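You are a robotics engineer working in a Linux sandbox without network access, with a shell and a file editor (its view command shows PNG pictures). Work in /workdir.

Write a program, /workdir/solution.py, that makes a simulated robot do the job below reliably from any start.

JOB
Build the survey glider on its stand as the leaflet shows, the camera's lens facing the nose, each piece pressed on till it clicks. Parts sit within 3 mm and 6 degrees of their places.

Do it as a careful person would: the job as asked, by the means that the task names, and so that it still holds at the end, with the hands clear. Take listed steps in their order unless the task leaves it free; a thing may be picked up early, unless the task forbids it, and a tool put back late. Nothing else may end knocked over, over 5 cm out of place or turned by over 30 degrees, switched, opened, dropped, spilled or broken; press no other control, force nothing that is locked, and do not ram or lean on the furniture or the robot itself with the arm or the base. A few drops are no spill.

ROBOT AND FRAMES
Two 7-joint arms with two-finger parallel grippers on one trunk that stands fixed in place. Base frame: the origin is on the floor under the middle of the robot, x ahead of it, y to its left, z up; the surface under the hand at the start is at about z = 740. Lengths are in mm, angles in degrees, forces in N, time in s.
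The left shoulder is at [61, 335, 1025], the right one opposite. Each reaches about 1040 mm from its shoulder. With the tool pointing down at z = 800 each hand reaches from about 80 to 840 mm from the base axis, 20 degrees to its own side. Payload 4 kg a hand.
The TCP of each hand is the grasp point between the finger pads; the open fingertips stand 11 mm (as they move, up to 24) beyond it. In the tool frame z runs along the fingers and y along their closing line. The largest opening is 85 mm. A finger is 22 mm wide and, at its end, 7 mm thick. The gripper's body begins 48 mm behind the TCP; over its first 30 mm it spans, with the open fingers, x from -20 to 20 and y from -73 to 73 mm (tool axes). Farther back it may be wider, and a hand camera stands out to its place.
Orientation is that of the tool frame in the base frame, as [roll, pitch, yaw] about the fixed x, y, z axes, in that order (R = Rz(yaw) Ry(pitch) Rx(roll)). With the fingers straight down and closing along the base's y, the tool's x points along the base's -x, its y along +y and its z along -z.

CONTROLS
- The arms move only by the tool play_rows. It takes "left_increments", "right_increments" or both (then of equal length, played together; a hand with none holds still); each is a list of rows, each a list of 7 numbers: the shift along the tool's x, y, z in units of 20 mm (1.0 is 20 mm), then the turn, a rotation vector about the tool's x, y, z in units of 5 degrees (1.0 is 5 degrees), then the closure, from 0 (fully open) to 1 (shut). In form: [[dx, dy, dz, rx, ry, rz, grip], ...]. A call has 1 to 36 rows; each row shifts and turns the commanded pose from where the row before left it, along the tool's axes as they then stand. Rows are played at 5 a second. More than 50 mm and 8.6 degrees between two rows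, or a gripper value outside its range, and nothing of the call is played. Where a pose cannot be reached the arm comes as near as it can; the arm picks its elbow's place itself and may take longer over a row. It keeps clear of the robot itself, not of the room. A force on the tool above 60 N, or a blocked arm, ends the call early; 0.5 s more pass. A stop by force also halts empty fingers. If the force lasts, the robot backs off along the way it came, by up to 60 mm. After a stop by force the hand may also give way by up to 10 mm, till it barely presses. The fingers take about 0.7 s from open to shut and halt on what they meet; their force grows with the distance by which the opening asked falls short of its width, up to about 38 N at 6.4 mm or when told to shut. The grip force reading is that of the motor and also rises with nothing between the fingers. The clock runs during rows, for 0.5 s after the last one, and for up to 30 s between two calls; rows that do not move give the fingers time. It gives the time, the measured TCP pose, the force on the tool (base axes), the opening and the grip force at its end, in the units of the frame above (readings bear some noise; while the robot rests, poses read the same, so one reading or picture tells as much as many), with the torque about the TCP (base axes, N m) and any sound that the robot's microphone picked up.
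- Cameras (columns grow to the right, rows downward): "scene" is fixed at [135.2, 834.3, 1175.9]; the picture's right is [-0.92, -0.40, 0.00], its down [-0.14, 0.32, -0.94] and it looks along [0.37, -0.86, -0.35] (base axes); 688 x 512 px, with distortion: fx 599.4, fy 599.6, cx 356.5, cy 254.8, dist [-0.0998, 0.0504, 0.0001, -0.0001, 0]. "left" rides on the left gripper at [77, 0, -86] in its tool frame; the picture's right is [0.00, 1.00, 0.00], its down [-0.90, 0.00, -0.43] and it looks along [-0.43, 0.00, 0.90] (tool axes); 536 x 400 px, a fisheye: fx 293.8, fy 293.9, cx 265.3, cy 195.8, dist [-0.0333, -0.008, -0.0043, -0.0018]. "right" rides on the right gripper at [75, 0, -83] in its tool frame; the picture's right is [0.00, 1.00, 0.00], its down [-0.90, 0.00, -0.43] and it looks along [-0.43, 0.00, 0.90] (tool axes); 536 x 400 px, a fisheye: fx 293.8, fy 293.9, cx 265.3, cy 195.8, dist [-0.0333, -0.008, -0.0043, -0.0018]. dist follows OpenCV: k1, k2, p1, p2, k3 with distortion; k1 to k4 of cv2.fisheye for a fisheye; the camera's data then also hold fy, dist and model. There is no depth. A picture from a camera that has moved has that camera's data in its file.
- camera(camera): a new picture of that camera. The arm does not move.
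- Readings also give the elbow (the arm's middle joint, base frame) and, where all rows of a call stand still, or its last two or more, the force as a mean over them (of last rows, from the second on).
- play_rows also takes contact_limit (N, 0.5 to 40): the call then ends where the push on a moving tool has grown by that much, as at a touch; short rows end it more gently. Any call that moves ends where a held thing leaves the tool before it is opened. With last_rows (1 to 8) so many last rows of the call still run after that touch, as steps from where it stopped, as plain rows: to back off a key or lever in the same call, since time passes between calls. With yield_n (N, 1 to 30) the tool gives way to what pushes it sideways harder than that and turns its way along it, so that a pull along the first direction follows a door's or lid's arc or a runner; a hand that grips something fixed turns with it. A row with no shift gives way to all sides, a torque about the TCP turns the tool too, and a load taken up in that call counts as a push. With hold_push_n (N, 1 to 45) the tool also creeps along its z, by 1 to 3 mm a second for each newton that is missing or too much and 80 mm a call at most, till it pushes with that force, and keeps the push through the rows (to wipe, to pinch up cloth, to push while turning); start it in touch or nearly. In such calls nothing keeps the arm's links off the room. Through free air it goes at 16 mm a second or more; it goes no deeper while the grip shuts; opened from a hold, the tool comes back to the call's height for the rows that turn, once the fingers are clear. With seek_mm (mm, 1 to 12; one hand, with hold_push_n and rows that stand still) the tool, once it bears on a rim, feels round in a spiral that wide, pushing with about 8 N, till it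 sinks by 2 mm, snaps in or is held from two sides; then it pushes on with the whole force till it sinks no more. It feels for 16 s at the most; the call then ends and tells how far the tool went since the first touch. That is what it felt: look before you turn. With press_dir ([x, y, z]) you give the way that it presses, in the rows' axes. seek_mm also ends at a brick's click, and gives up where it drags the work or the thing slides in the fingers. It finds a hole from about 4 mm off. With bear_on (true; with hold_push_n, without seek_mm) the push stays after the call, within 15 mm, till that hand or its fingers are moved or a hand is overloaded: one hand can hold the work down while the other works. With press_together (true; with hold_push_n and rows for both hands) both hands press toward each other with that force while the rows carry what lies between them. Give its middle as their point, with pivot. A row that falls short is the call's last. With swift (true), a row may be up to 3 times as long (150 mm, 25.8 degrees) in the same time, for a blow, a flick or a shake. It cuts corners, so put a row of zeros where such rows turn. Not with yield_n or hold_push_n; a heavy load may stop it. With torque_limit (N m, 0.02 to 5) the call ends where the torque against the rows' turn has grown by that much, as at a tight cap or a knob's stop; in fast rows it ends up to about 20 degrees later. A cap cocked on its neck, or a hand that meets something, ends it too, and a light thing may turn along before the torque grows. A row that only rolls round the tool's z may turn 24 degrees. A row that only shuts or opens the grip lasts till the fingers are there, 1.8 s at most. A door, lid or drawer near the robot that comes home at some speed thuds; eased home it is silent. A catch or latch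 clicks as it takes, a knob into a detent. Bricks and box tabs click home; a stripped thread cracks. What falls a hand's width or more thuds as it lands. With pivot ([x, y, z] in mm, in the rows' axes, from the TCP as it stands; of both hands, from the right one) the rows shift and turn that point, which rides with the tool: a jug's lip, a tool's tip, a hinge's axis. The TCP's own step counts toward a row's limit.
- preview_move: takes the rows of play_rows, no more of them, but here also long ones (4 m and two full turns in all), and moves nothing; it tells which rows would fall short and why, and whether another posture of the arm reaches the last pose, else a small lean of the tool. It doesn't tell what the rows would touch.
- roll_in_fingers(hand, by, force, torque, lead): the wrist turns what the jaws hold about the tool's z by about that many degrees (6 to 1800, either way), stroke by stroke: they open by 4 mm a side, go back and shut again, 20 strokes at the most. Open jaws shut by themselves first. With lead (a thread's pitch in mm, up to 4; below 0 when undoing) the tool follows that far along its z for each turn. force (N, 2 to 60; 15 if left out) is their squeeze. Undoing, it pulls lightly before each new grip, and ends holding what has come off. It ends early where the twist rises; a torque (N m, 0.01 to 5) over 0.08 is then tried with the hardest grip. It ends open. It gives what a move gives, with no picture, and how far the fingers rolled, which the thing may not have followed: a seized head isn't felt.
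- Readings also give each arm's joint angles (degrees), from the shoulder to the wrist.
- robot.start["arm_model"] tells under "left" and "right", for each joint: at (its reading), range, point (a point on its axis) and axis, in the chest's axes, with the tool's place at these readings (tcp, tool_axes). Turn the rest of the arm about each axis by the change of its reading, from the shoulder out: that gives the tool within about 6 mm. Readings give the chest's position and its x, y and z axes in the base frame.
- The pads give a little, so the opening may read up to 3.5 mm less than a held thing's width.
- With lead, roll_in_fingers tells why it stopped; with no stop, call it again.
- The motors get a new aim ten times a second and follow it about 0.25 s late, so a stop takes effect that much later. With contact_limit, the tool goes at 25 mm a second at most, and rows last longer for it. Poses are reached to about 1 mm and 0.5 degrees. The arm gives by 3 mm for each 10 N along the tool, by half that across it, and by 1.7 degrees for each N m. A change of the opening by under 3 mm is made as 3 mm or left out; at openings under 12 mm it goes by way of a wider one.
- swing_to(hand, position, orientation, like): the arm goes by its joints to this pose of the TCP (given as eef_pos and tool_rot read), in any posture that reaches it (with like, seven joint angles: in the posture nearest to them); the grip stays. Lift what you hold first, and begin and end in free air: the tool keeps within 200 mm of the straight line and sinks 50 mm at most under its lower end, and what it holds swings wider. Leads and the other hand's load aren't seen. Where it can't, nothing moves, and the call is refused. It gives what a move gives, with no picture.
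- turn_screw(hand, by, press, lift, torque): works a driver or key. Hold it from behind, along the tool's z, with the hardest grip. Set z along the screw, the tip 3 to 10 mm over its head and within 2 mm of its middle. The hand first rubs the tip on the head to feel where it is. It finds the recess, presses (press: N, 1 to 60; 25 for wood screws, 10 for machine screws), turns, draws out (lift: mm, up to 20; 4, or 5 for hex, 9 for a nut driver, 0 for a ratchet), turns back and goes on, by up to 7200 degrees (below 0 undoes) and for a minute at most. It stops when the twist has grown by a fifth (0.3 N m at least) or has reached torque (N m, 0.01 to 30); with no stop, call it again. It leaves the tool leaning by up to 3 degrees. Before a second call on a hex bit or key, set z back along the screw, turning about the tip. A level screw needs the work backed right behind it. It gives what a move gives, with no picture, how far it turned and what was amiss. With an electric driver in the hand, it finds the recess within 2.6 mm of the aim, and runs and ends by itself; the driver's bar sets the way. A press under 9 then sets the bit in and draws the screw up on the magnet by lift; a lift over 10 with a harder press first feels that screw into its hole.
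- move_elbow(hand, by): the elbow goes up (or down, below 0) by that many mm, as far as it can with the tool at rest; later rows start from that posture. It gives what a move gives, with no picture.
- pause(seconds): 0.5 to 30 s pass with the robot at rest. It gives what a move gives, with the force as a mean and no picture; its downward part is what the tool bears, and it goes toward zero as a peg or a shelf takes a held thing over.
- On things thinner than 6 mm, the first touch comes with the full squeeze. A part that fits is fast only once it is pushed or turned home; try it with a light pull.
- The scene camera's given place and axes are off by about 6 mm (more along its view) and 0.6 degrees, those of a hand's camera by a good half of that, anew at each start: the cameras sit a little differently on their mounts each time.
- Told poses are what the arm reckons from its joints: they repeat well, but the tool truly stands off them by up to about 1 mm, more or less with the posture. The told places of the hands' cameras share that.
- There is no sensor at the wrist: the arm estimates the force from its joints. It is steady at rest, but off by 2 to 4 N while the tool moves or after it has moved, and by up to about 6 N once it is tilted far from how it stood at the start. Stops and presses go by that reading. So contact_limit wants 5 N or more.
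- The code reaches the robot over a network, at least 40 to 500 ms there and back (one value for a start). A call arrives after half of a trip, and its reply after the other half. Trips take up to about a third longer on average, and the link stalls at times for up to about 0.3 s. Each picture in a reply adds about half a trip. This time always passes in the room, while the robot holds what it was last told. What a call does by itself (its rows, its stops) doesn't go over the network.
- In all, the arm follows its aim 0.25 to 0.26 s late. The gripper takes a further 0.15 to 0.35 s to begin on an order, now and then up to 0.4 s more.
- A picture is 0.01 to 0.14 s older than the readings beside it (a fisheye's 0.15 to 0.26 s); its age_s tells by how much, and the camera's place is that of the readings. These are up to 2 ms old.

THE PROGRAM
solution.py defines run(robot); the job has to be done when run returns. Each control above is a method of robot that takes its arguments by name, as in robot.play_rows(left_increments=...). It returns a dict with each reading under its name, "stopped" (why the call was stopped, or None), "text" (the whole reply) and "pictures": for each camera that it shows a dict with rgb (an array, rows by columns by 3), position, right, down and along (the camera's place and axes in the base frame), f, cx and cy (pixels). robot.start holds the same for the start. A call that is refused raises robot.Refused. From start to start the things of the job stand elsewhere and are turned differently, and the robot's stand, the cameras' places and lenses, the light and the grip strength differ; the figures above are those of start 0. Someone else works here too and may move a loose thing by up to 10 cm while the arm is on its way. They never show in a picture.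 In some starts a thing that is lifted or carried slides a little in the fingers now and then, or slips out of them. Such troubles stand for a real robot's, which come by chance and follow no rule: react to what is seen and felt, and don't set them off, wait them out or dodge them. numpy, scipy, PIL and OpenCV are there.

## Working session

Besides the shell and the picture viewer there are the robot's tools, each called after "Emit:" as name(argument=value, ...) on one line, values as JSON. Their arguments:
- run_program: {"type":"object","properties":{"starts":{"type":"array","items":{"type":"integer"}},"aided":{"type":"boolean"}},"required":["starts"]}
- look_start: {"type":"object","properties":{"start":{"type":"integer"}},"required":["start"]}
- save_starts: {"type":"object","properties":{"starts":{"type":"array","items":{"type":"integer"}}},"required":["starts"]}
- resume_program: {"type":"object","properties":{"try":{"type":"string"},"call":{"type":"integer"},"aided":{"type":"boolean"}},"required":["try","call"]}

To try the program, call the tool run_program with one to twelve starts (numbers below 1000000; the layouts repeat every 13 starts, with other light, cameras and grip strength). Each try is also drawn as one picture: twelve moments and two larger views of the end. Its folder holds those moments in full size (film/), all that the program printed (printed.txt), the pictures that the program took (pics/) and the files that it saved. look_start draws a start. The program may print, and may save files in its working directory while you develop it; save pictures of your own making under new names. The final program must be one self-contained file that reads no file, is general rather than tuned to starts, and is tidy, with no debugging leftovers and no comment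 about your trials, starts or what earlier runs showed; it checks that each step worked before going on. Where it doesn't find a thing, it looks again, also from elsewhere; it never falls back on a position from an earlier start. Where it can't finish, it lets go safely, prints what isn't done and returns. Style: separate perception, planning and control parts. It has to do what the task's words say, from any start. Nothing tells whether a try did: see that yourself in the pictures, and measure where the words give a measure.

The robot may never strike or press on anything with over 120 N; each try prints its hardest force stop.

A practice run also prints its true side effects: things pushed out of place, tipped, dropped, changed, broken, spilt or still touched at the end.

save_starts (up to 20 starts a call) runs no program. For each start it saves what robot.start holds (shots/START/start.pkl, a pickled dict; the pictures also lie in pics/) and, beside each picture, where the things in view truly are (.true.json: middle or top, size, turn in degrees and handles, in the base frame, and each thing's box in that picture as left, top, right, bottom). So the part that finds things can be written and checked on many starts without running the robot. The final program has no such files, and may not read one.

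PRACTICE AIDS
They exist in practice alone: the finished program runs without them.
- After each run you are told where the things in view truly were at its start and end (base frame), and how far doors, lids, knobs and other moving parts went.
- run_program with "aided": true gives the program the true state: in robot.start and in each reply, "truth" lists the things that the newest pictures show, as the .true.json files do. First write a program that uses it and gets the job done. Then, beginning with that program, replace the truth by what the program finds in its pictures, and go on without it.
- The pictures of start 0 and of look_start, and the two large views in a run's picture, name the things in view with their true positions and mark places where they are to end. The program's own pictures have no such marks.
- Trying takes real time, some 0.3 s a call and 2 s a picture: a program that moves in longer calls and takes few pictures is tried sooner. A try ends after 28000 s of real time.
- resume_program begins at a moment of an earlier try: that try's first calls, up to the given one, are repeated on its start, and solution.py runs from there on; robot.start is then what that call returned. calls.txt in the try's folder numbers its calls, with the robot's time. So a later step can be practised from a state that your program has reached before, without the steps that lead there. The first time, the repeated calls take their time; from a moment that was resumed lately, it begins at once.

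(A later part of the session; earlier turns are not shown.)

View /workdir/v/a.png

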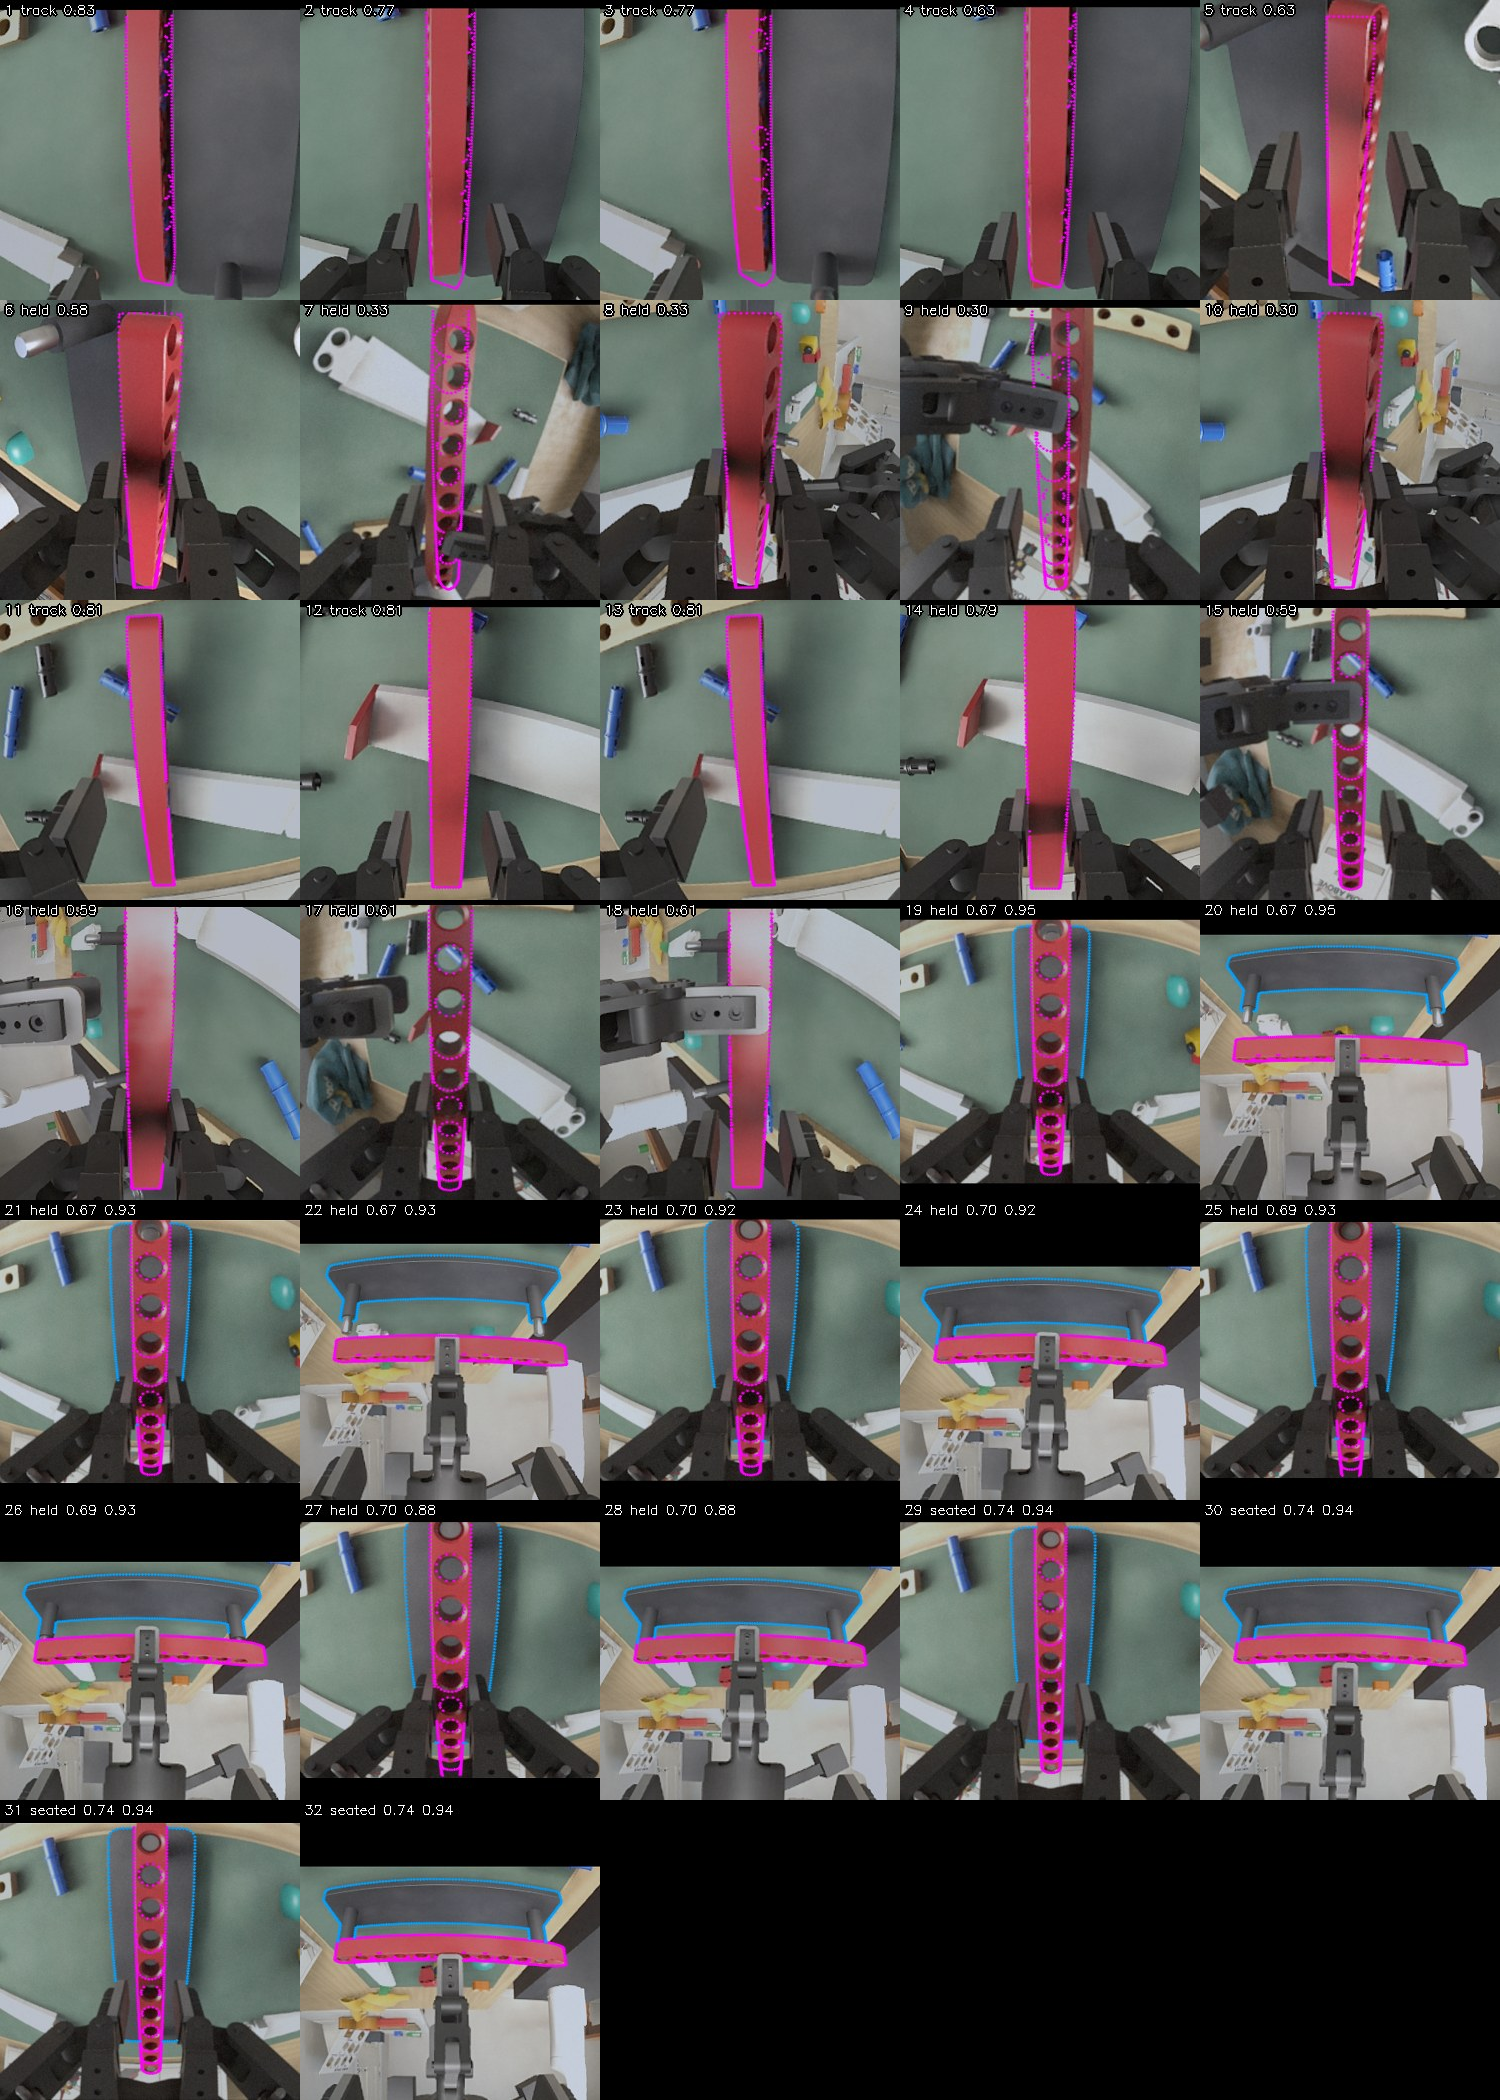

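```bash
cd /workdir; cat src/c3_measure.py src/c_vision.py
```

```text
# ======================================================================================================
# Perception: measuring a lying, held or seated piece
# ======================================================================================================

OTHER_ARM_SLACK = (2, 2, 2, 0.25, 0.25, 0.25)


def support_in(body, view):
    """The share of a fitted body's outline that lies on edges in one of its views; 1 if that shows too little."""
    part, traces = copy.copy(body), [trace for trace in body.traces or () if trace.view is view]
    if traces:
        rate(part, traces)
    return part.support if traces and part.seen > 60 else 1.0


def fair_support(kind, place, things):
    """The share of a piece's outline that a close view shows at least. Black shows least, above all on the foot."""
    if kind.colour != "dark":
        return 0.52
    return 0.28 if gap(kind.shape, place, foot_among(things)) < 10 else 0.42


def brought_to_rest(kind, body, view, board, things):
    """A lying piece's pose, laid flat if it nearly is and moved along the line of sight till it rests on something.

    The fitted pose stays as it is if the picture speaks against that.
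    """
    middle, up = apply(body.place, kind.shape.centre), body.place[:3, :3] @ kind.way_up(body.place[2, :3])
    sight = unit(middle - view.eye)

    def lowered(place, supports):
        hover = min(gap(kind.shape, place, [(GROUND, board)]), max(gap(kind.shape, place, supports), 0))
        return shift(sight * hover / -sight[2]) @ place

    place = lowered(turn(unit(cross(up, Z)) * angle(up, Z), middle) @ body.place, [])
    if angle(up, Z) > 7 or gap(kind.shape, place, things) < -1:
        place = lowered(body.place, things)
    rested = refine(kind, place, [view], things, (5, 5, 0.05, 0.1, 0.1, 10))
    return rested.place if rested.support > support_in(body, view) - 0.18 else body.place


def held_body(kind, inside, own, views, blockers, loose):
    """The fitted body of a piece in the fingers of the hand that took the view own, and its pose in that hand.

    It can slide and tip only along the pads, and the farther it seems to have done so, the clearer that has to be.
    The mounts of the loose views are taken to be a little off.
    """
    def fitted(start):
        copies = {view: copy.copy(view) for view in views}
        slack = (2.5, 2 if own in loose else 0.8, 2.5, 2, 3, 4)
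        body = Body(kind.shape, own.tool @ start, slack, own.tool[:3, :3], apply(inverse(start), 15 * Z))
        fit([body], list(copies.values()), blockers, loose=[([copies[view]], OTHER_ARM_SLACK) for view in loose])
        body.evidence -= np.dot(apart(body.place, own.tool @ inside, body.pivot), (1.5, 0.8))
        worst = min(support_in(body, view) for view in copies.values())
        return body, own.mount @ inverse(copies[own].camera) @ body.place, worst

    best = fitted(inside)
    tips = [turn(tip * Y, 15 * Z) for tip in (8, -8, 17, -17, 28, -28)]
    for change in [shift(6 * way) for way in (Z, -Z, X, -X)] + tips:
        if best[2] < (0.75 if len(views) > 1 else 0.6):
            rival = fitted(change @ inside)
            best = rival if rival[2] > 0.45 and rival[0].beats(best[0], 5) else best
    return best[:2]


def is_reversed(body, blockers):
    """Whether the collar of a fitted long pin fits better with the ends changed over."""
    rival = Body(body.shape, body.place @ END_OVER_END, (1, 1, 1, 1, 1, 1))
    fit([rival], [trace.view for trace in body.traces], blockers, reaches=(3, 2))
    return rival.evidence > body.evidence + 25


@functools.lru_cache(None)
def assembly(parts):
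    """One shape for some (kind, seat), in the beam's frame."""
    return Shape([Solid(solid.colour, solid.corners + seat, 3 if solid.radius > 60 else 2)
                  for kind, seat in parts for solid in kind.shape.solids if solid.colour != "hole"])


def glider_body(built, base):
    """The stand with all that is built on it, to be fitted. It stands level on the board."""
    level = frame(base[:3, 1], Z, (*base[:2, 3], BOARD_TOP + POST_HEIGHT))
    return Body(assembly(tuple(built)), level, (8, 8, 1.5, 0.4, 0.4, 3), pivot=(0, 0, 0))


def seated_body(step, place, views, blockers):
    """The fitted body of a piece that should sit at a pose, but may stand anywhere up its stroke."""
    best = None
    for height in np.arange(0, step.stroke + 5, 7):
        if best is None or best.support < 0.6:
            body = Body(step.kind.shape, shift(height * Z) @ place, (2, 2, 5, 2, 2, 4), pivot=(0, 0, 0))
            fit([body], views, blockers, reaches=(8, 4, 3, 2))
            best = body if best is None or body.evidence > best.evidence + 8 else best
    return best

# ======================================================================================================
# Perception: pictures, colours and outline fitting
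# ======================================================================================================

BOARD_GREEN = np.array([81.0, 100.0, 88.7], np.float32)
LOOKS = {"dark": ["dark", "black", "neutral"],  # Glossy black mirrors the lamp and its neighbours.
         "hole": ["black", "neutral", "board"]}


def board_colour(rgb):
    """The colour of the board in a picture, or None if it shows too little of it."""
    small = cv2.resize(rgb, None, fx=0.25, fy=0.25, interpolation=cv2.INTER_AREA).reshape(-1, 3) + 4.0
    red, blue = np.log(small[:, 0] / small[:, 1]), np.log(small[:, 2] / small[:, 1])
    green = (red < -0.03) & (red > -0.55) & (blue < 0.03) & (blue > -0.45) & (small[:, 1] > 35)
    return np.median(small[green], 0) if green.mean() > 0.03 else None


def likeness(colour, rgb):
    """How much (0 to 1) balanced pixels look like one of the kit's colours."""
    a, b = np.log(rgb[..., 0] / rgb[..., 1]), np.log(rgb[..., 2] / rgb[..., 1])
    light = np.log(rgb.max(-1) / BOARD_GREEN[1])
    if colour == "blue":
        return ramp(b, 0.12, 0.3) * ramp(b - a, 0.25, 0.5)
    if colour == "red":
        return ramp(a, 0.15, 0.35) * ramp(b + 0.25 * a, -0.15, 0.0)
    if colour == "orange":
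        return ramp(a, 0.3, 0.45) * ramp(-b - 0.25 * a, 0.0, 0.2)
    if colour == "yellow":
        return ramp(-b, 0.45, 0.7) * ramp(a, 0.48, 0.36)
    if colour == "teal":
        return ramp(-a, 0.35, 0.55) * ramp(b, 0.25, 0.15) * ramp(b - 0.25 * a, -0.16, -0.06)
    if colour == "green":
        return ramp(-a, 0.28, 0.42) * ramp(-b, 0.2, 0.32)
    if colour == "board":
        return ramp(-a, 0.04, 0.14) * ramp(-a, 0.6, 0.45) * ramp(b, 0.12, 0.02)
    if colour == "wood":
        return ramp(a, 0.0, 0.08) * ramp(a - b, 0.12, 0.25) * ramp(a, 0.5, 0.38)
    if colour == "black":
        return ramp(light, 0.2, -1.0) * np.maximum(ramp(a, -0.14, -0.04), ramp(light, -0.7, -1.1))
    neutral = ramp(a, -0.17, -0.07) * ramp(a - b, 0.33, 0.2) * ramp(b - a, 0.4, 0.25)
    if colour == "neutral":
        return neutral
    if colour == "white":
        return neutral * ramp(light, -0.3, 0.5)
    if colour == "grey":
        return np.maximum(neutral * ramp(light, 1.0, 0.6), ramp(light, -0.9, -1.3))
    return np.maximum(neutral * ramp(light, 0.5, 0.2), ramp(light, -0.9, -1.3))


def pixel_grid(size):
    return np.stack(np.meshgrid(np.arange(size[1]), np.arange(size[0])), -1).astype(float)


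class View:
    """A hand camera's fisheye picture, balanced on the board's green.

    mount is the camera's pose in the tool frame; hands are the (shape, pose) of the hands that may hide things.
    """

    def __init__(self, picture, tool, mount, green, hands=()):
        self.rgb = (picture["rgb"].astype(np.float32) + 4) * (BOARD_GREEN / green).astype(np.float32)
        self.focal = np.array([picture["f"], picture["fy"]])
        self.middle = np.array([picture["cx"], picture["cy"]])
        self.bend = np.asarray(picture["dist"], float)
        self.tool, self.mount, self.hands, self.maps = tool, mount, list(hands), {}

    @property
    def camera(self):
        return self.tool @ self.mount

    @property
    def eye(self):
        return self.camera[:3, 3]

    def seen_from(self, tool, hands):
        """The same picture, taken to be made with the hand elsewhere."""
        view = copy.copy(self)
        view.tool, view.hands = tool, hands
        return view

    def project(self, points):
        local = apply(inverse(self.camera), points)
        off = np.maximum(np.hypot(local[..., 0], local[..., 1]), 1e-9)
        theta = np.minimum(np.arctan2(off, local[..., 2]), 1.35)
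        bent = theta * np.polyval([*self.bend[::-1], 1], theta ** 2)
        return local[..., :2] * (bent / off)[..., None] * self.focal + self.middle

    def ground(self, pixels, height):
        """Where the rays through pixels meet a level plane; far away for those that don't."""
        off = (pixels - self.middle) / self.focal
        theta = np.linspace(0, 1.35, 200)
        theta = np.interp(np.linalg.norm(off, axis=-1), theta * np.polyval([*self.bend[::-1], 1], theta ** 2), theta)
        rays = np.concatenate([unit(off) * np.sin(theta)[..., None], np.cos(theta)[..., None]], -1)
        rays = rays @ self.camera[:3, :3].T
        return self.eye + rays * (height - self.eye[2]) / np.minimum(rays[..., 2:], -1e-3)

    def patch(self, solid, place):
        """The polygon that a solid covers in the picture."""
        points = apply(place, solid.skin if solid.radius > 60 else solid.corners)
        return cv2.convexHull(self.project(points).astype(np.float32))[:, 0]

    def uncovered(self, things, margin=2):
        """The mask of the pixels that show neither a hand nor one of these (shape, pose)."""
        pixels = pixel_grid(self.rgb.shape)
        mask = self.shows(pixels).astype(np.uint8)
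        for shape, place in [*things, *self.hands]:
            for solid in shape.solids:
                if (apply(place, solid.centre) - self.eye) @ self.camera[:3, 2] > 15:
                    cv2.fillConvexPoly(mask, self.patch(solid, place).round().astype(np.int32), 0)
        return cv2.erode(mask, np.ones((2 * margin + 1,) * 2, np.uint8)) > 0

    def alike(self, colour):
        if colour not in self.maps:
            self.maps[colour] = likeness(colour, cv2.GaussianBlur(self.rgb, (0, 0), 0.8)).astype(np.float32)
        return self.maps[colour]

    def shows(self, pixels, margin=4):
        height, width = self.rgb.shape[:2]
        inside = (pixels > margin).all(-1) & (pixels < [width - margin, height - margin]).all(-1)
        return inside & (np.linalg.norm(pixels - self.middle, axis=-1) < 0.53 * width - margin)

    def sample(self, pixels):
        """The colours at a 2-D array of pixels."""
        return cv2.remap(self.rgb, pixels.astype(np.float32), None, cv2.INTER_LINEAR,
                         borderMode=cv2.BORDER_REPLICATE)


@dataclass
class Body:
    """A shape being fitted. It is expected at prior, within slack (mm, then degrees) along the given axes."""
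    shape: Shape
    place: np.ndarray
    slack: tuple = (20, 20, 20, 30, 30, 30)
    axes: np.ndarray = field(default_factory=lambda: np.eye(3))
    pivot: np.ndarray = None
    support: float = 0.0
    evidence: float = 0.0
    seen: float = 0.0
    traces: list = None

    def __post_init__(self):
        self.prior = self.place.copy()
        self.pivot = self.shape.centre if self.pivot is None else np.asarray(self.pivot, float)

    def stiffness(self):
        """How firmly the body is drawn back to its prior, for a shift and a turn in base axes."""
        axes = np.kron(np.eye(2), self.axes)
        return axes / np.square(self.slack) @ axes.T

    def beats(self, other, margin):
        """Whether this fit explains clearly more than another, and not just by hiding more of its outline."""
        return self.evidence > other.evidence + margin and self.support * self.seen > other.support * other.seen


def outline(view, shape, place, blockers=()):
    """The visible points of a shape's outline, as a list of (solid, indices into its points)."""
    eye = apply(inverse(place), view.eye)
    found, aims, colours = [], [], []
    for solid in shape.solids:
        if solid.colour is not None:
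            facing = np.einsum("ijk,ik->ij", solid.sides, eye - solid.points) > 0
            index = np.nonzero(facing[:, 0] != facing[:, 1])[0]
            index = index[view.shows(view.project(apply(place, solid.points[index])))]
            found.append((solid, index))
            aims.append(solid.points[index] + 0.5 * outward(solid, index, eye))
            colours += [solid.colour] * len(index)
    aims, colours = apply(place, np.vstack(aims)) - view.eye, np.array(colours, str)
    rays, depth = unit(aims), np.linalg.norm(aims, axis=1)
    free = np.ones(len(rays), bool)
    for other, other_place in [(shape, place), *blockers, *view.hands]:
        there = inverse(other_place)
        other_eye, other_rays = apply(there, view.eye), rays @ there[:3, :3].T
        for solid in other.solids:
            entry = solid.entry(other_eye, other_rays)
            free &= ~((entry < depth - 1) | (np.isfinite(entry) & (colours == solid.colour)))
    splits = np.split(free, np.cumsum([len(index) for _, index in found])[:-1])
    return [(solid, index[keep]) for (solid, index), keep in zip(found, splits) if keep.any()]


def outward(solid, index, eye):
    """Unit vectors across the line of sight that point out of a solid at points of its outline."""
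    normal = unit(cross(solid.steps[index], solid.points[index] - eye))
    return normal * np.sign((normal * solid.sides[index].sum(1)).sum(1))[:, None]


def ending(alike):
    """How clearly (0 to 1) a likeness ends at each step of some profiles, leaving out four steps at either end."""
    inner = np.maximum(alike[:, 1:-7], np.maximum(alike[:, 2:-6], alike[:, 3:-5]))
    outer = np.minimum(alike[:, 6:-2], alike[:, 7:-1])
    return ramp(inner - outer, -0.1, 0.6) * (0.25 + 0.75 * inner)


class Trace:
    """The outline of a body in one view, and the edges of the picture that go with it."""

    def __init__(self, view, body, blockers):
        self.view, self.body = view, body
        self.parts = outline(view, body.shape, body.place, blockers)
        eye = apply(inverse(body.place), view.eye)
        none = [np.zeros((0, 3))]
        self.points = np.vstack(none + [solid.points[index] for solid, index in self.parts])
        steps = np.vstack(none + [solid.steps[index] for solid, index in self.parts])
        out = np.vstack(none + [outward(solid, index, eye) for solid, index in self.parts])
        self.colours = np.array([solid.colour for solid, index in self.parts for _ in index], str)
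        pixels = self.pixels()
        along = self.pixels(steps) - pixels
        self.length = np.linalg.norm(along, axis=1)
        self.normal = unit(along[:, ::-1] * [1, -1])
        self.normal *= np.sign((self.normal * (self.pixels(out) - pixels)).sum(1))[:, None]
        self.edges, self.trust = pixels, np.zeros(len(pixels))

    def pixels(self, aside=0.0):
        return self.view.project(apply(self.body.place, self.points + aside))

    def search(self, reach):
        """Looks across the outline, up to reach pixels, for the edge where the body's colour ends."""
        if not len(self.points):
            return
        pixels, steps = self.pixels(), np.arange(-reach - 4, reach + 5)
        line = pixels[:, None] + steps[:, None] * self.normal[:, None]
        side = (self.normal[:, ::-1] * [0.7, -0.7])[:, None]
        profile = (self.view.sample(line + side) + self.view.sample(line - side)) / 2
        change = np.linalg.norm(profile[:, 2:] - profile[:, :-2], axis=2) / (profile[:, 1:-1].mean(2) + 60)
        before, here, after = change[:, 2:-4], change[:, 3:-3], change[:, 4:-2]
        trust = np.zeros(here.shape)
        for colour in np.unique(self.colours):
            rows = self.colours == colour
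            trust[rows] = np.max([ending(likeness(look, profile[rows])) for look in LOOKS.get(colour, [colour])], 0)
        trust *= ((here >= before) & (here > after)) * ramp(here, 0.03, 0.14)
        merit = trust * np.sqrt(here) * np.exp(-0.6 * (steps[4:-4] / reach) ** 2)
        pick = np.arange(len(line)), merit.argmax(1)
        fine = 0.5 * (after[pick] - before[pick]) / np.maximum(2 * here[pick] - before[pick] - after[pick], 1e-6)
        self.edges = pixels + (steps[4:-4][pick[1]] + np.clip(fine, -0.5, 0.5))[:, None] * self.normal
        self.trust = trust[pick]

    def misses(self):
        return ((self.edges - self.pixels()) * self.normal).sum(1)

    def slopes(self, pivot):
        """How the outline moves across itself for a shift of the body and for a turn about a point (base axes)."""
        points = apply(self.body.place, self.points)
        pixels = self.view.project(points + np.vstack([np.zeros(3), 0.1 * np.eye(3)])[:, None])
        by_shift = 10 * ((pixels[1:] - pixels[0]) * self.normal).sum(-1).T
        return np.hstack([by_shift, np.radians(cross(points - pivot, by_shift))])

    def weights(self, spread):
        doubt = (1 + (self.misses() / spread) ** 2) * (0.3 + spread)
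        return self.trust * np.minimum(self.length / 3, 1.5) / doubt ** 2


def fit(bodies, views, blockers=(), reaches=(10, 5, 3, 2), loose=()):
    """Moves the bodies till their outlines lie on the edges in all views, and rates each body.

    loose lists (views, slack): the common mount of these views is fitted too, within that slack about the TCP.
    """
    group = {view: len(bodies) + i for i, (members, _) in enumerate(loose) for view in members}
    mounts = [(members[0], members[0].mount) for members, _ in loose]
    stiffness = block_diag(*[body.stiffness() for body in bodies], *[np.diag(1 / np.square(s)) for _, s in loose])
    for reach in reaches:
        traces = [(i, Trace(view, body, [*blockers, *[(b.shape, b.place) for b in bodies if b is not body]]))
                  for i, body in enumerate(bodies) for view in views]
        for spread in (0.7 * reach, 0.35 * reach):
            for _, trace in traces:
                trace.search(reach)
            for _ in range(2):
                strays = [offset(body.place, body.prior, body.pivot) for body in bodies]
                strays += [offset(np.eye(4), mount @ inverse(view.mount)) for view, mount in mounts]
                matrix, pull = stiffness, stiffness @ np.concatenate(strays)
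                for i, trace in traces:
                    slopes = np.zeros((len(trace.points), len(pull) // 6, 6))
                    slopes[:, i] = trace.slopes(apply(bodies[i].place, bodies[i].pivot))
                    if trace.view in group:
                        tool = trace.view.tool
                        slopes[:, group[trace.view]] = -trace.slopes(tool[:3, 3]) @ np.kron(np.eye(2), tool[:3, :3])
                    slopes = slopes.reshape(-1, len(pull))
                    weighted = slopes.T * trace.weights(spread)
                    matrix, pull = matrix + weighted @ slopes, pull + weighted @ trace.misses()
                steps = np.linalg.solve(matrix, pull).reshape(-1, 6)
                for body, step in zip(bodies, steps):
                    body.place = shift(step[:3]) @ turn(step[3:], apply(body.place, body.pivot)) @ body.place
                for view, i in group.items():
                    view.mount = shift(steps[i, :3]) @ turn(steps[i, 3:]) @ view.mount
    for i, body in enumerate(bodies):
        rate(body, [trace for j, trace in traces if j == i])


def rate(body, traces):
    """Sets how many pixels of a body's outline are in view, the share of them that lies on edges, and the
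    evidence for the body: what lies on edges less what doesn't, with the small second colours counted extra."""
    length = np.concatenate([trace.length for trace in traces])
    colours = np.concatenate([trace.colours for trace in traces])
    agree = np.concatenate([trace.trust * np.exp(-0.5 * (trace.misses() / 1.1) ** 2) for trace in traces])
    solid = colours != "hole"
    body.traces, body.seen = traces, float(length[solid].sum())
    body.support = float(length[solid] @ agree[solid] / max(body.seen, 1.0))
    body.evidence = float(length * np.where(colours == body.shape.solids[0].colour, 1, 2) @ (agree - 0.35))
```

```bash
cd /workdir; cat src/c2_search.py; ls dev
```

```text
# ======================================================================================================
# Perception: finding things
# ======================================================================================================

LYING_SLACK, STRAY_SLACK = (15, 15, 4, 5, 5, 20), (8, 8, 8, 15, 15, 15)
SURE, LIKELY, POSSIBLE = 0.6, 0.48, 0.37


def calibrate_on_pads(views):
    """Shifts the common mount of one open hand's views till the finger pads stand where the pictures show them."""
    rest = Shape([solid for i, solid in enumerate(fingers(85).solids) if i not in (0, 5)])
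    pads = Body(PADS, np.eye(4), (6, 6, 6, 0.01, 0.01, 0.01))
    fit([pads], [view.seen_from(np.eye(4), [(rest, np.eye(4))]) for view in views], reaches=(20, 12, 6, 3, 2))
    for view in views:
        view.mount = shift(-pads.place[:3, 3]) @ view.mount


def calibrate_on_board(board, view_sets):
    """Turns each hand's mount about the pads till all views agree on the board. Gives the board's pose."""
    body = Body(BOARD_WITH_RACK, board, (5, 5, 0.1, 0.01, 0.01, 2))
    fit([body], sum(view_sets, []), reaches=(6, 4, 3),
        loose=[(views, (0.01, 0.01, 0.01, 0.1, 0.1, 0.1)) for views in view_sets])
    return body.place


def top_view(views, colour, corner, cell, size):
    """A map of the board's plane: for each cell, how much of the views that show it see the colour there (0 to 1)."""
    cells = np.dstack([pixel_grid(size) * cell + corner, np.full(size, BOARD_TOP)])
    total, weight = np.zeros(size), np.full(size, 1e-3)
    for view in views:
        pixels = view.project(cells).astype(np.float32)
        free = view.uncovered([]).astype(np.float32)
        share = cv2.remap(free, pixels, None, cv2.INTER_NEAREST) * unit(view.eye - cells)[..., 2] ** 4
        total, weight = total + share * cv2.remap(view.alike(colour), pixels, None, cv2.INTER_LINEAR), weight + share
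    return (total / weight).astype(np.float32)


def best_match(picture, stencil):
    """The highest correlation of a stencil with a picture, and the pixel of the stencil's corner there."""
    _, score, _, at = cv2.minMaxLoc(cv2.matchTemplate(picture, stencil, cv2.TM_CCORR))
    return score, np.array(at)


def find_board(views):
    """The pose of the board, with x pointing away from the robot, or None."""
    corner, cell = np.array([0.0, -800.0]), 5.0
    green, tried = top_view(views, "board", corner, cell, (320, 220)), []
    for yaw in range(-30, 31, 2):
        points = np.dstack([(pixel_grid((201, 141)) - (70, 100)) * cell, np.zeros((201, 141))])
        inside, near = (over_board(points, turn(Z * yaw), margin) for margin in (-4, 25))
        score, at = best_match(green, (2.0 * inside - near).astype(np.float32))
        tried.append((score, shift((*((at + (70, 100)) * cell + corner), BOARD_TOP)) @ turn(Z * yaw)))
    board = Body(BOARD_WITH_RACK, max(tried, key=lambda entry: entry[0])[1], (30, 30, 0.01, 0.01, 0.01, 10))
    fit([board], views, reaches=(20, 10, 5, 3))
    return board.place if board.support > 0.2 else None


def find_leaflet(views, board):
    """The pose of the leaflet, which leans on its easel behind the board."""
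    across, up = np.meshgrid(np.linspace(-1.15, 1.15, 17), np.linspace(-0.15, 1.15, 11))
    points = np.stack([148 * up, 210 * across, 8 + 257 * up], -1).reshape(-1, 3)
    sign = np.where((np.abs(across) < 1) & (up > 0) & (up < 1), 1.0, -1.0).ravel()
    places = [board @ shift((x, y, TABLE_TOP - BOARD_TOP)) @ turn(Z * yaw) for x in range(130, 280, 15)
              for y in range(-210, 211, 20) for yaw in range(-20, 21, 5)]
    points, scores = np.array([apply(place, points) for place in places]), 0.0
    for view in views:
        paper = (cv2.blur(view.alike("white"), (7, 7)) - 0.35) * view.uncovered([])
        seen = cv2.remap(paper, view.project(points).astype(np.float32), None, cv2.INTER_NEAREST)
        scores = scores + seen @ sign
    leaflet = Body(LEAFLET, places[np.argmax(scores)], (15, 15, 0.01, 0.01, 0.01, 5))
    fit([leaflet], views, reaches=(12, 6, 3))
    return leaflet.place


def beyond_board(points, board, margin=0.0):
    """How far points lie outside the board's outline, once that is widened by a margin; 0 inside."""
    return np.maximum(np.abs(apply(inverse(board), points)[..., :2]) - np.add((150, 390), margin), 0).max(-1)


def over_board(points, board, margin=0.0):
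    return beyond_board(points, board, margin) == 0


def ground_level(points, board, margin=0.0):
    return np.where(over_board(points, board, margin), BOARD_TOP, TABLE_TOP)


def disc(size):
    return cv2.getStructuringElement(cv2.MORPH_ELLIPSE, (size, size))


def foot_among(known, part=FOOT):
    return [(part, place) for shape, place in known if shape is STAND.shape]


class ColourMap:
    """Where a view shows a colour, with the beam's holes and rings filled in.

    free masks the pixels in which a piece of that colour would show against the known things.
    """

    def __init__(self, view, colour, known):
        self.view, self.colour = view, colour
        self.alike = cv2.morphologyEx(view.alike(colour), cv2.MORPH_CLOSE, disc(15 if colour == "red" else 3))
        merging = [(Shape([solid]), place) for shape, place in known for solid in shape.solids
                   if solid.colour == colour or shape is LEAFLET or colour == "dark" and shape is not RACK]
        self.free = view.uncovered(merging)
        if colour == "dark":
            self.add_foot([entry for entry in merging if entry[0].solids != FOOT.solids], foot_among(known, FOOT_TOP))

    def add_foot(self, over, foot):
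        """On the stand's dark foot, where nothing lies over it, takes what is darker still for the colour."""
        bare = self.view.uncovered(over) & ~self.view.uncovered(foot, 0)
        if bare.any():
            light = np.log(cv2.GaussianBlur(self.view.rgb, (0, 0), 0.8).max(-1))
            darker = cv2.morphologyEx(ramp(np.median(light[bare]) - light, 0.2, 0.6), cv2.MORPH_CLOSE, disc(7))
            self.alike, self.free = np.where(bare, darker, self.alike), self.free | bare

    def patches(self, board):
        """Each patch of the colour on or near the board, as (how unclear it is, pixels)."""
        view, whole = self.view, self.view.uncovered([], 5)
        mask = cv2.morphologyEx(((self.alike > 0.5) & self.free).astype(np.uint8), cv2.MORPH_OPEN, np.ones((3, 3)))
        _, labels, stats, _ = cv2.connectedComponentsWithStats(mask)
        for label in np.nonzero(stats[1:, cv2.CC_STAT_AREA] >= 40)[0] + 1:
            pixels = np.argwhere(labels == label)[:, ::-1]
            points = view.ground(pixels, BOARD_TOP + 8)
            pixels = pixels[over_board(points, board @ shift(X * 60), 160) & (unit(view.eye - points)[:, 2] > 0.6)]
            if len(pixels) >= 40:
                spot, cut = view.ground(pixels.mean(0), BOARD_TOP), not whole[pixels[:, 1], pixels[:, 0]].all()
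                yield np.linalg.norm(spot - view.eye) + 200 * cut + 200 * (not over_board(spot, board)), pixels


def stencil_of(view, shape, place, zoom):
    """A picture of a shape, positive on it and negative just around it; also the pixel of that picture's corner."""
    polygons = [view.patch(solid, place) * zoom for solid in shape.solids]
    corner = np.floor(np.vstack(polygons).min(0)) - 3
    size = (np.ceil(np.vstack(polygons).max(0)) + 4 - corner).astype(int)
    covered = np.zeros(size[::-1], np.uint8)
    for polygon in polygons:
        cv2.fillConvexPoly(covered, ((polygon - corner) * 8).round().astype(np.int32), 1, shift=3)
    rim = cv2.dilate(covered, np.ones((5, 5), np.uint8)) - covered
    return (covered - 0.7 * rim).astype(np.float32), corner


def lying_guesses(kind, pixels, source, board):
    """Poses in which a piece that lies on the board or the table would cover a patch of a colour map; best first."""
    view = source.view
    level = float(ground_level(view.ground(pixels.mean(0), BOARD_TOP + 8), board))
    spot = view.ground(pixels.mean(0), level + 8)
    size = kind.shape.radius * view.focal[0] / np.linalg.norm(spot - view.eye)
    if not 0.08 * size ** 2 < len(pixels) < 14 * size ** 2:
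        return []
    zoom = min(1.0, 30 / size)
    low, high = (pixels.min(0) - 2 * size - 12) * zoom, (pixels.max(0) + 2 * size + 12) * zoom
    picture = cv2.warpAffine(cv2.GaussianBlur((source.alike - 0.5) * source.free, (0, 0), 0.4 / zoom),
                             np.column_stack([zoom * np.eye(2), -low]), tuple(np.ceil(high - low).astype(int)))
    found = []
    for rank, up in enumerate(kind.ups):
        tried = []
        for yaw in np.linspace(0, 360, 4 * int(np.clip(kind.shape.radius / 5, 6, 18)), endpoint=False):
            place = shift((*spot[:2], level)) @ turn(Z * yaw) @ kind.resting(up)
            stencil, corner = stencil_of(view, kind.shape, place, zoom)
            if (np.array(stencil.shape) <= picture.shape).all():
                score, at = best_match(picture, stencil)
                middle = apply(place, kind.shape.centre)
                moved = view.ground(view.project(middle) + (at + low - corner) / zoom, middle[2])
                tried.append((2 * score / np.abs(stencil).sum(), shift(moved - middle) @ place))
        found += [(score - 0.03 * (rank > 0), place) for score, place in distinct(kind, tried, 2 if rank else 4, 0.3)]
    found.sort(key=lambda entry: -entry[0])
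    return [place for score, place in found if score > found[0][0] - 0.15]


def carve(points, maps, known):
    """How far (-2 to 1) some colour maps agree that points lie in a piece of their colour; 0 where none can tell."""
    grid, total, weight = points.reshape(-1, *points.shape[-2:]), 0.0, 1.0
    for each in maps:
        pixels, sight = each.view.project(grid).astype(np.float32), (grid - each.view.eye).reshape(-1, 3)
        free, alike = (cv2.remap(picture.astype(np.float32), pixels, None, cv2.INTER_LINEAR).ravel()
                       for picture in (each.free, each.alike))
        free *= first_hit(each.view.eye, unit(sight), known) > np.linalg.norm(sight, axis=1)
        total, weight = total + free * (3 * ramp(alike, 0.15, 0.6) - 2), weight + free
    return np.where(points[..., 2] < TABLE_TOP, -2.0, (total / weight).reshape(points.shape[:-1]))


def stray_guesses(kind, pixels, source, maps, known):
    """Poses, at any height and tilt, in which a piece would be on a patch of one colour map and on its colour in all.

    A hundred random poses are each improved by trial and error; the best of them come first.
    """
    sweep = np.array([source.view.ground(pixels[::len(pixels) // 40], height) for height in range(744, 890, 3)])
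    agreed = carve(sweep, maps, known) > 0.55
    if agreed.any(0).mean() < 0.4:
        return []
    cloud, reach, cell = sweep[agreed], 1.3 * kind.shape.radius, np.clip(kind.shape.radius / 16, 2, 4)
    low = np.maximum(np.percentile(cloud, 10, axis=0) - reach, (-np.inf, -np.inf, TABLE_TOP - 8))
    high = np.minimum(np.percentile(cloud, 90, axis=0) + reach, (np.inf, np.inf, 900))
    room = carve(np.stack(np.meshgrid(*map(np.arange, low, high, [cell] * 3), indexing="ij"), -1), maps, known)
    random = np.random.default_rng(0)
    points = kind.core - kind.shape.centre
    levers = [np.linalg.norm(cross(points, axis), axis=1).max() for axis in (X, Y, Z)]
    turns = Rotation.random(12000, random)
    middles = random.choice(cloud, len(turns)) - turns.apply(random.choice(points, len(turns)))
    for spread in (12, 8, 6, 5, 4, 3, 2, 1.5, 1, 0):
        cells = (turns.as_matrix() @ points.T + (middles - low)[..., None]).swapaxes(0, 1) / cell
        scores = map_coordinates(gaussian_filter(room, spread / 3 / cell), cells, order=1, cval=-2).mean(1)
        best = scores.reshape(100, -1).argmax(1) + np.arange(0, len(scores), len(scores) // 100)
        found = [(scores[i], pose(turns[i].as_matrix(), middles[i]) @ shift(-kind.shape.centre)) for i in best]
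        noise = random.normal(0, spread, (4000, 6)) * random.random((4000, 1))
        turns = turns[best.repeat(40)] * Rotation.from_rotvec(noise[:, :3] / levers)
        middles = middles[best.repeat(40)] + noise[:, 3:]
    return [place for _, place in distinct(kind, found, 6, max(0.1, scores.max() - 0.15))]


def distinct(kind, scored, count, least):
    """The best few of some (score, pose) that score more than least, leaving out near repeats."""
    kept = []
    for score, place in sorted(scored, key=lambda entry: -entry[0]):
        if score > least and len(kept) < count and not any(similar(kind, place, p) for _, p in kept):
            kept.append((score, place))
    return kept


def similar(kind, a, b):
    """Whether two poses of a piece differ so little that a fit would lead from one to the other."""
    return any(distance < 10 and twist < 35
               for distance, twist in (apart(a @ twin, b, kind.shape.centre) for twin in kind.twins))


def best_views(views, shape, place, count=4):
    """Those of the views that show a placed shape, nearest first."""
    middle = apply(place, shape.centre)
    showing = [view for view in views if view.shows(view.project(middle), 12)]
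    return sorted(showing, key=lambda view: np.linalg.norm(middle - view.eye))[:count]


def refine(kind, place, views, blockers, slack=LYING_SLACK):
    """The fitted body of a piece that lies near a pose."""
    body = Body(kind.shape, place, slack)
    views = best_views(views, kind.shape, place)
    if views:
        fit([body], views, blockers, reaches=(8, 4, 3, 2))
    return body


def credit(kind, body):
    """The evidence for a fitted piece, with a bonus if it lies the usual way up."""
    usual = min(angle(body.place[2, :3] @ twin[:3, :3], kind.ups[0]) for twin in kind.twins) < 45
    return body.evidence + 0.03 * body.seen * usual


def remeasure(kind, place, views, blockers):
    """Like refine, but also tries the poses that a fit can't reach: slid along the piece, or turned to look alike."""
    best = refine(kind, place, views, blockers)
    lengthwise = np.eye(3)[np.ptp(kind.shape.corners, axis=0).argmax()]
    for slide in (10, -10):
        if best.support < 0.7:
            rival = refine(kind, best.place @ shift(slide * lengthwise), views, blockers)
            best = rival if rival.evidence > best.evidence + 3 else best
    rivals = [refine(kind, best.place @ mix_up, views, blockers) for mix_up in kind.mix_ups]
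    return max([best, *rivals], key=lambda body: credit(kind, body) + 3 * (body is best))


def is_plausible(kind, place, maps, known, board):
    """Whether a piece would be on its colour there, neither floating nor sunk in the ground or in the stand's foot."""
    height = gap(kind.shape, place, [(GROUND, board)])
    return (height > -7 and gap(kind.shape, place, foot_among(known)) > -3.5
            and min(height, gap(kind.shape, place, known)) < 7
            and carve(apply(place, kind.core)[None], maps, known).mean() > 0.1)


def explain(pixels, source, maps, known, board):
    """The (kind, body) that fits a patch best: lying on the ground or else, given enough views, anywhere. Or None."""
    def best_fits(guesses, slack, count, least):
        fits = [(kind, refine(kind, place, views, known, slack)) for kind in kinds for place in guesses(kind)]
        fits = ((kind, remeasure(kind, body.place, views, known))
                for kind, body in sorted(fits, key=lambda entry: -credit(*entry))[:count + 2] if body.support > least)
        return list(itertools.islice((f for f in fits if is_plausible(f[0], f[1].place, maps, known, board)), count))

    views, kinds = [each.view for each in maps], [kind for kind in KINDS if kind.colour == source.colour]
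    found = best_fits(lambda kind: lying_guesses(kind, pixels, source, board), LYING_SLACK, 1, 0.3)
    if len(views) > 3 and kinds != [STAND] and not any(body.support > 0.66 for _, body in found):
        spot = source.view.ground(pixels.mean(0), BOARD_TOP)
        near = heapq.nsmallest(6, maps, key=lambda each: np.linalg.norm(each.view.eye - spot))
        found += best_fits(lambda kind: stray_guesses(kind, pixels, source, near, known), STRAY_SLACK, 3, 0.45)
    return max(found, key=lambda entry: credit(*entry), default=None)


def belief(body, board):
    """How far a find can be trusted: its support, less if little of it shows or if it lies off the board."""
    return body.support - 10 / (body.seen + 40) - 0.1 * (not over_board(apply(body.place, body.pivot), board))


def discover(wanted, views, known, board, least):
    """Finds pieces of one colour beside the known (shape, pose); wanted lists a kind for each piece.

    Gives (kind, body): first the sure finds, then those with the least belief that don't overlap these.
    """
    wanted, known, sure, doubtful, tried_spots = list(wanted), list(known), [], [], []
    maps = [ColourMap(view, wanted[0].colour, known) for view in views]
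    patches = [(*patch, source) for source in maps for patch in source.patches(board)]
    for _, pixels, source in sorted(patches, key=lambda patch: patch[0]):
        while wanted and len(pixels := pixels[source.free[pixels[:, 1], pixels[:, 0]]]) >= 40:
            spot = source.view.ground(pixels.mean(0), BOARD_TOP + 8)
            if sum(np.linalg.norm(spot - tried_spot) < 15 for tried_spot in tried_spots) >= 2:
                break
            tried_spots.append(spot)
            kind, body = explain(pixels, source, maps, known, board) or (None, None)
            if kind not in wanted:
                break
            if belief(body, board) < SURE:
                doubtful += [(kind, body)] * bool(belief(body, board) > least)
                break
            sure.append((kind, body))
            wanted.remove(kind)
            known.append((kind.shape, body.place))
            for each in maps:
                each.free &= each.view.uncovered(known[-1:])
    for kind, body in sorted(doubtful, key=lambda entry: -entry[1].evidence):
        if kind in wanted and gap(kind.shape, body.place, [(k.shape, b.place) for k, b in sure]) > -3:
            sure.append((kind, body))
            wanted.remove(kind)
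    return sure
ba.py
ba_show.py
backups
base.py
build.py
cal1.py
cal2.py
cal3.py
cam.py
cl.py
cmp.py
colstat.py
crops.py
dbg1.py
dbg2.py
depth.py
det1.py
det2.py
elb.py
exp9.py
exp_drop.py
fb.py
find1.py
gaps.py
grip1.py
held1.py
hooks.py
hover.py
lay.py
lg.py
lint.py
ov.py
pin1.py
pin2.py
plan1.py
plan2.py
pm.py
prof1.py
reach1.py
replay.py
rest1.py
rest2.py
route1.py
route2.py
sheet.py
snd.py
st.py
st_023_start0_d5.pkl
st_023_start3_d5.pkl
st_023_start4_d0.pkl
st_023_start7_d0.pkl
stray1.py
sub.py
sup.py
surv.py
surv2.py
surv3.py
tools.py
views.py
wid.py
```

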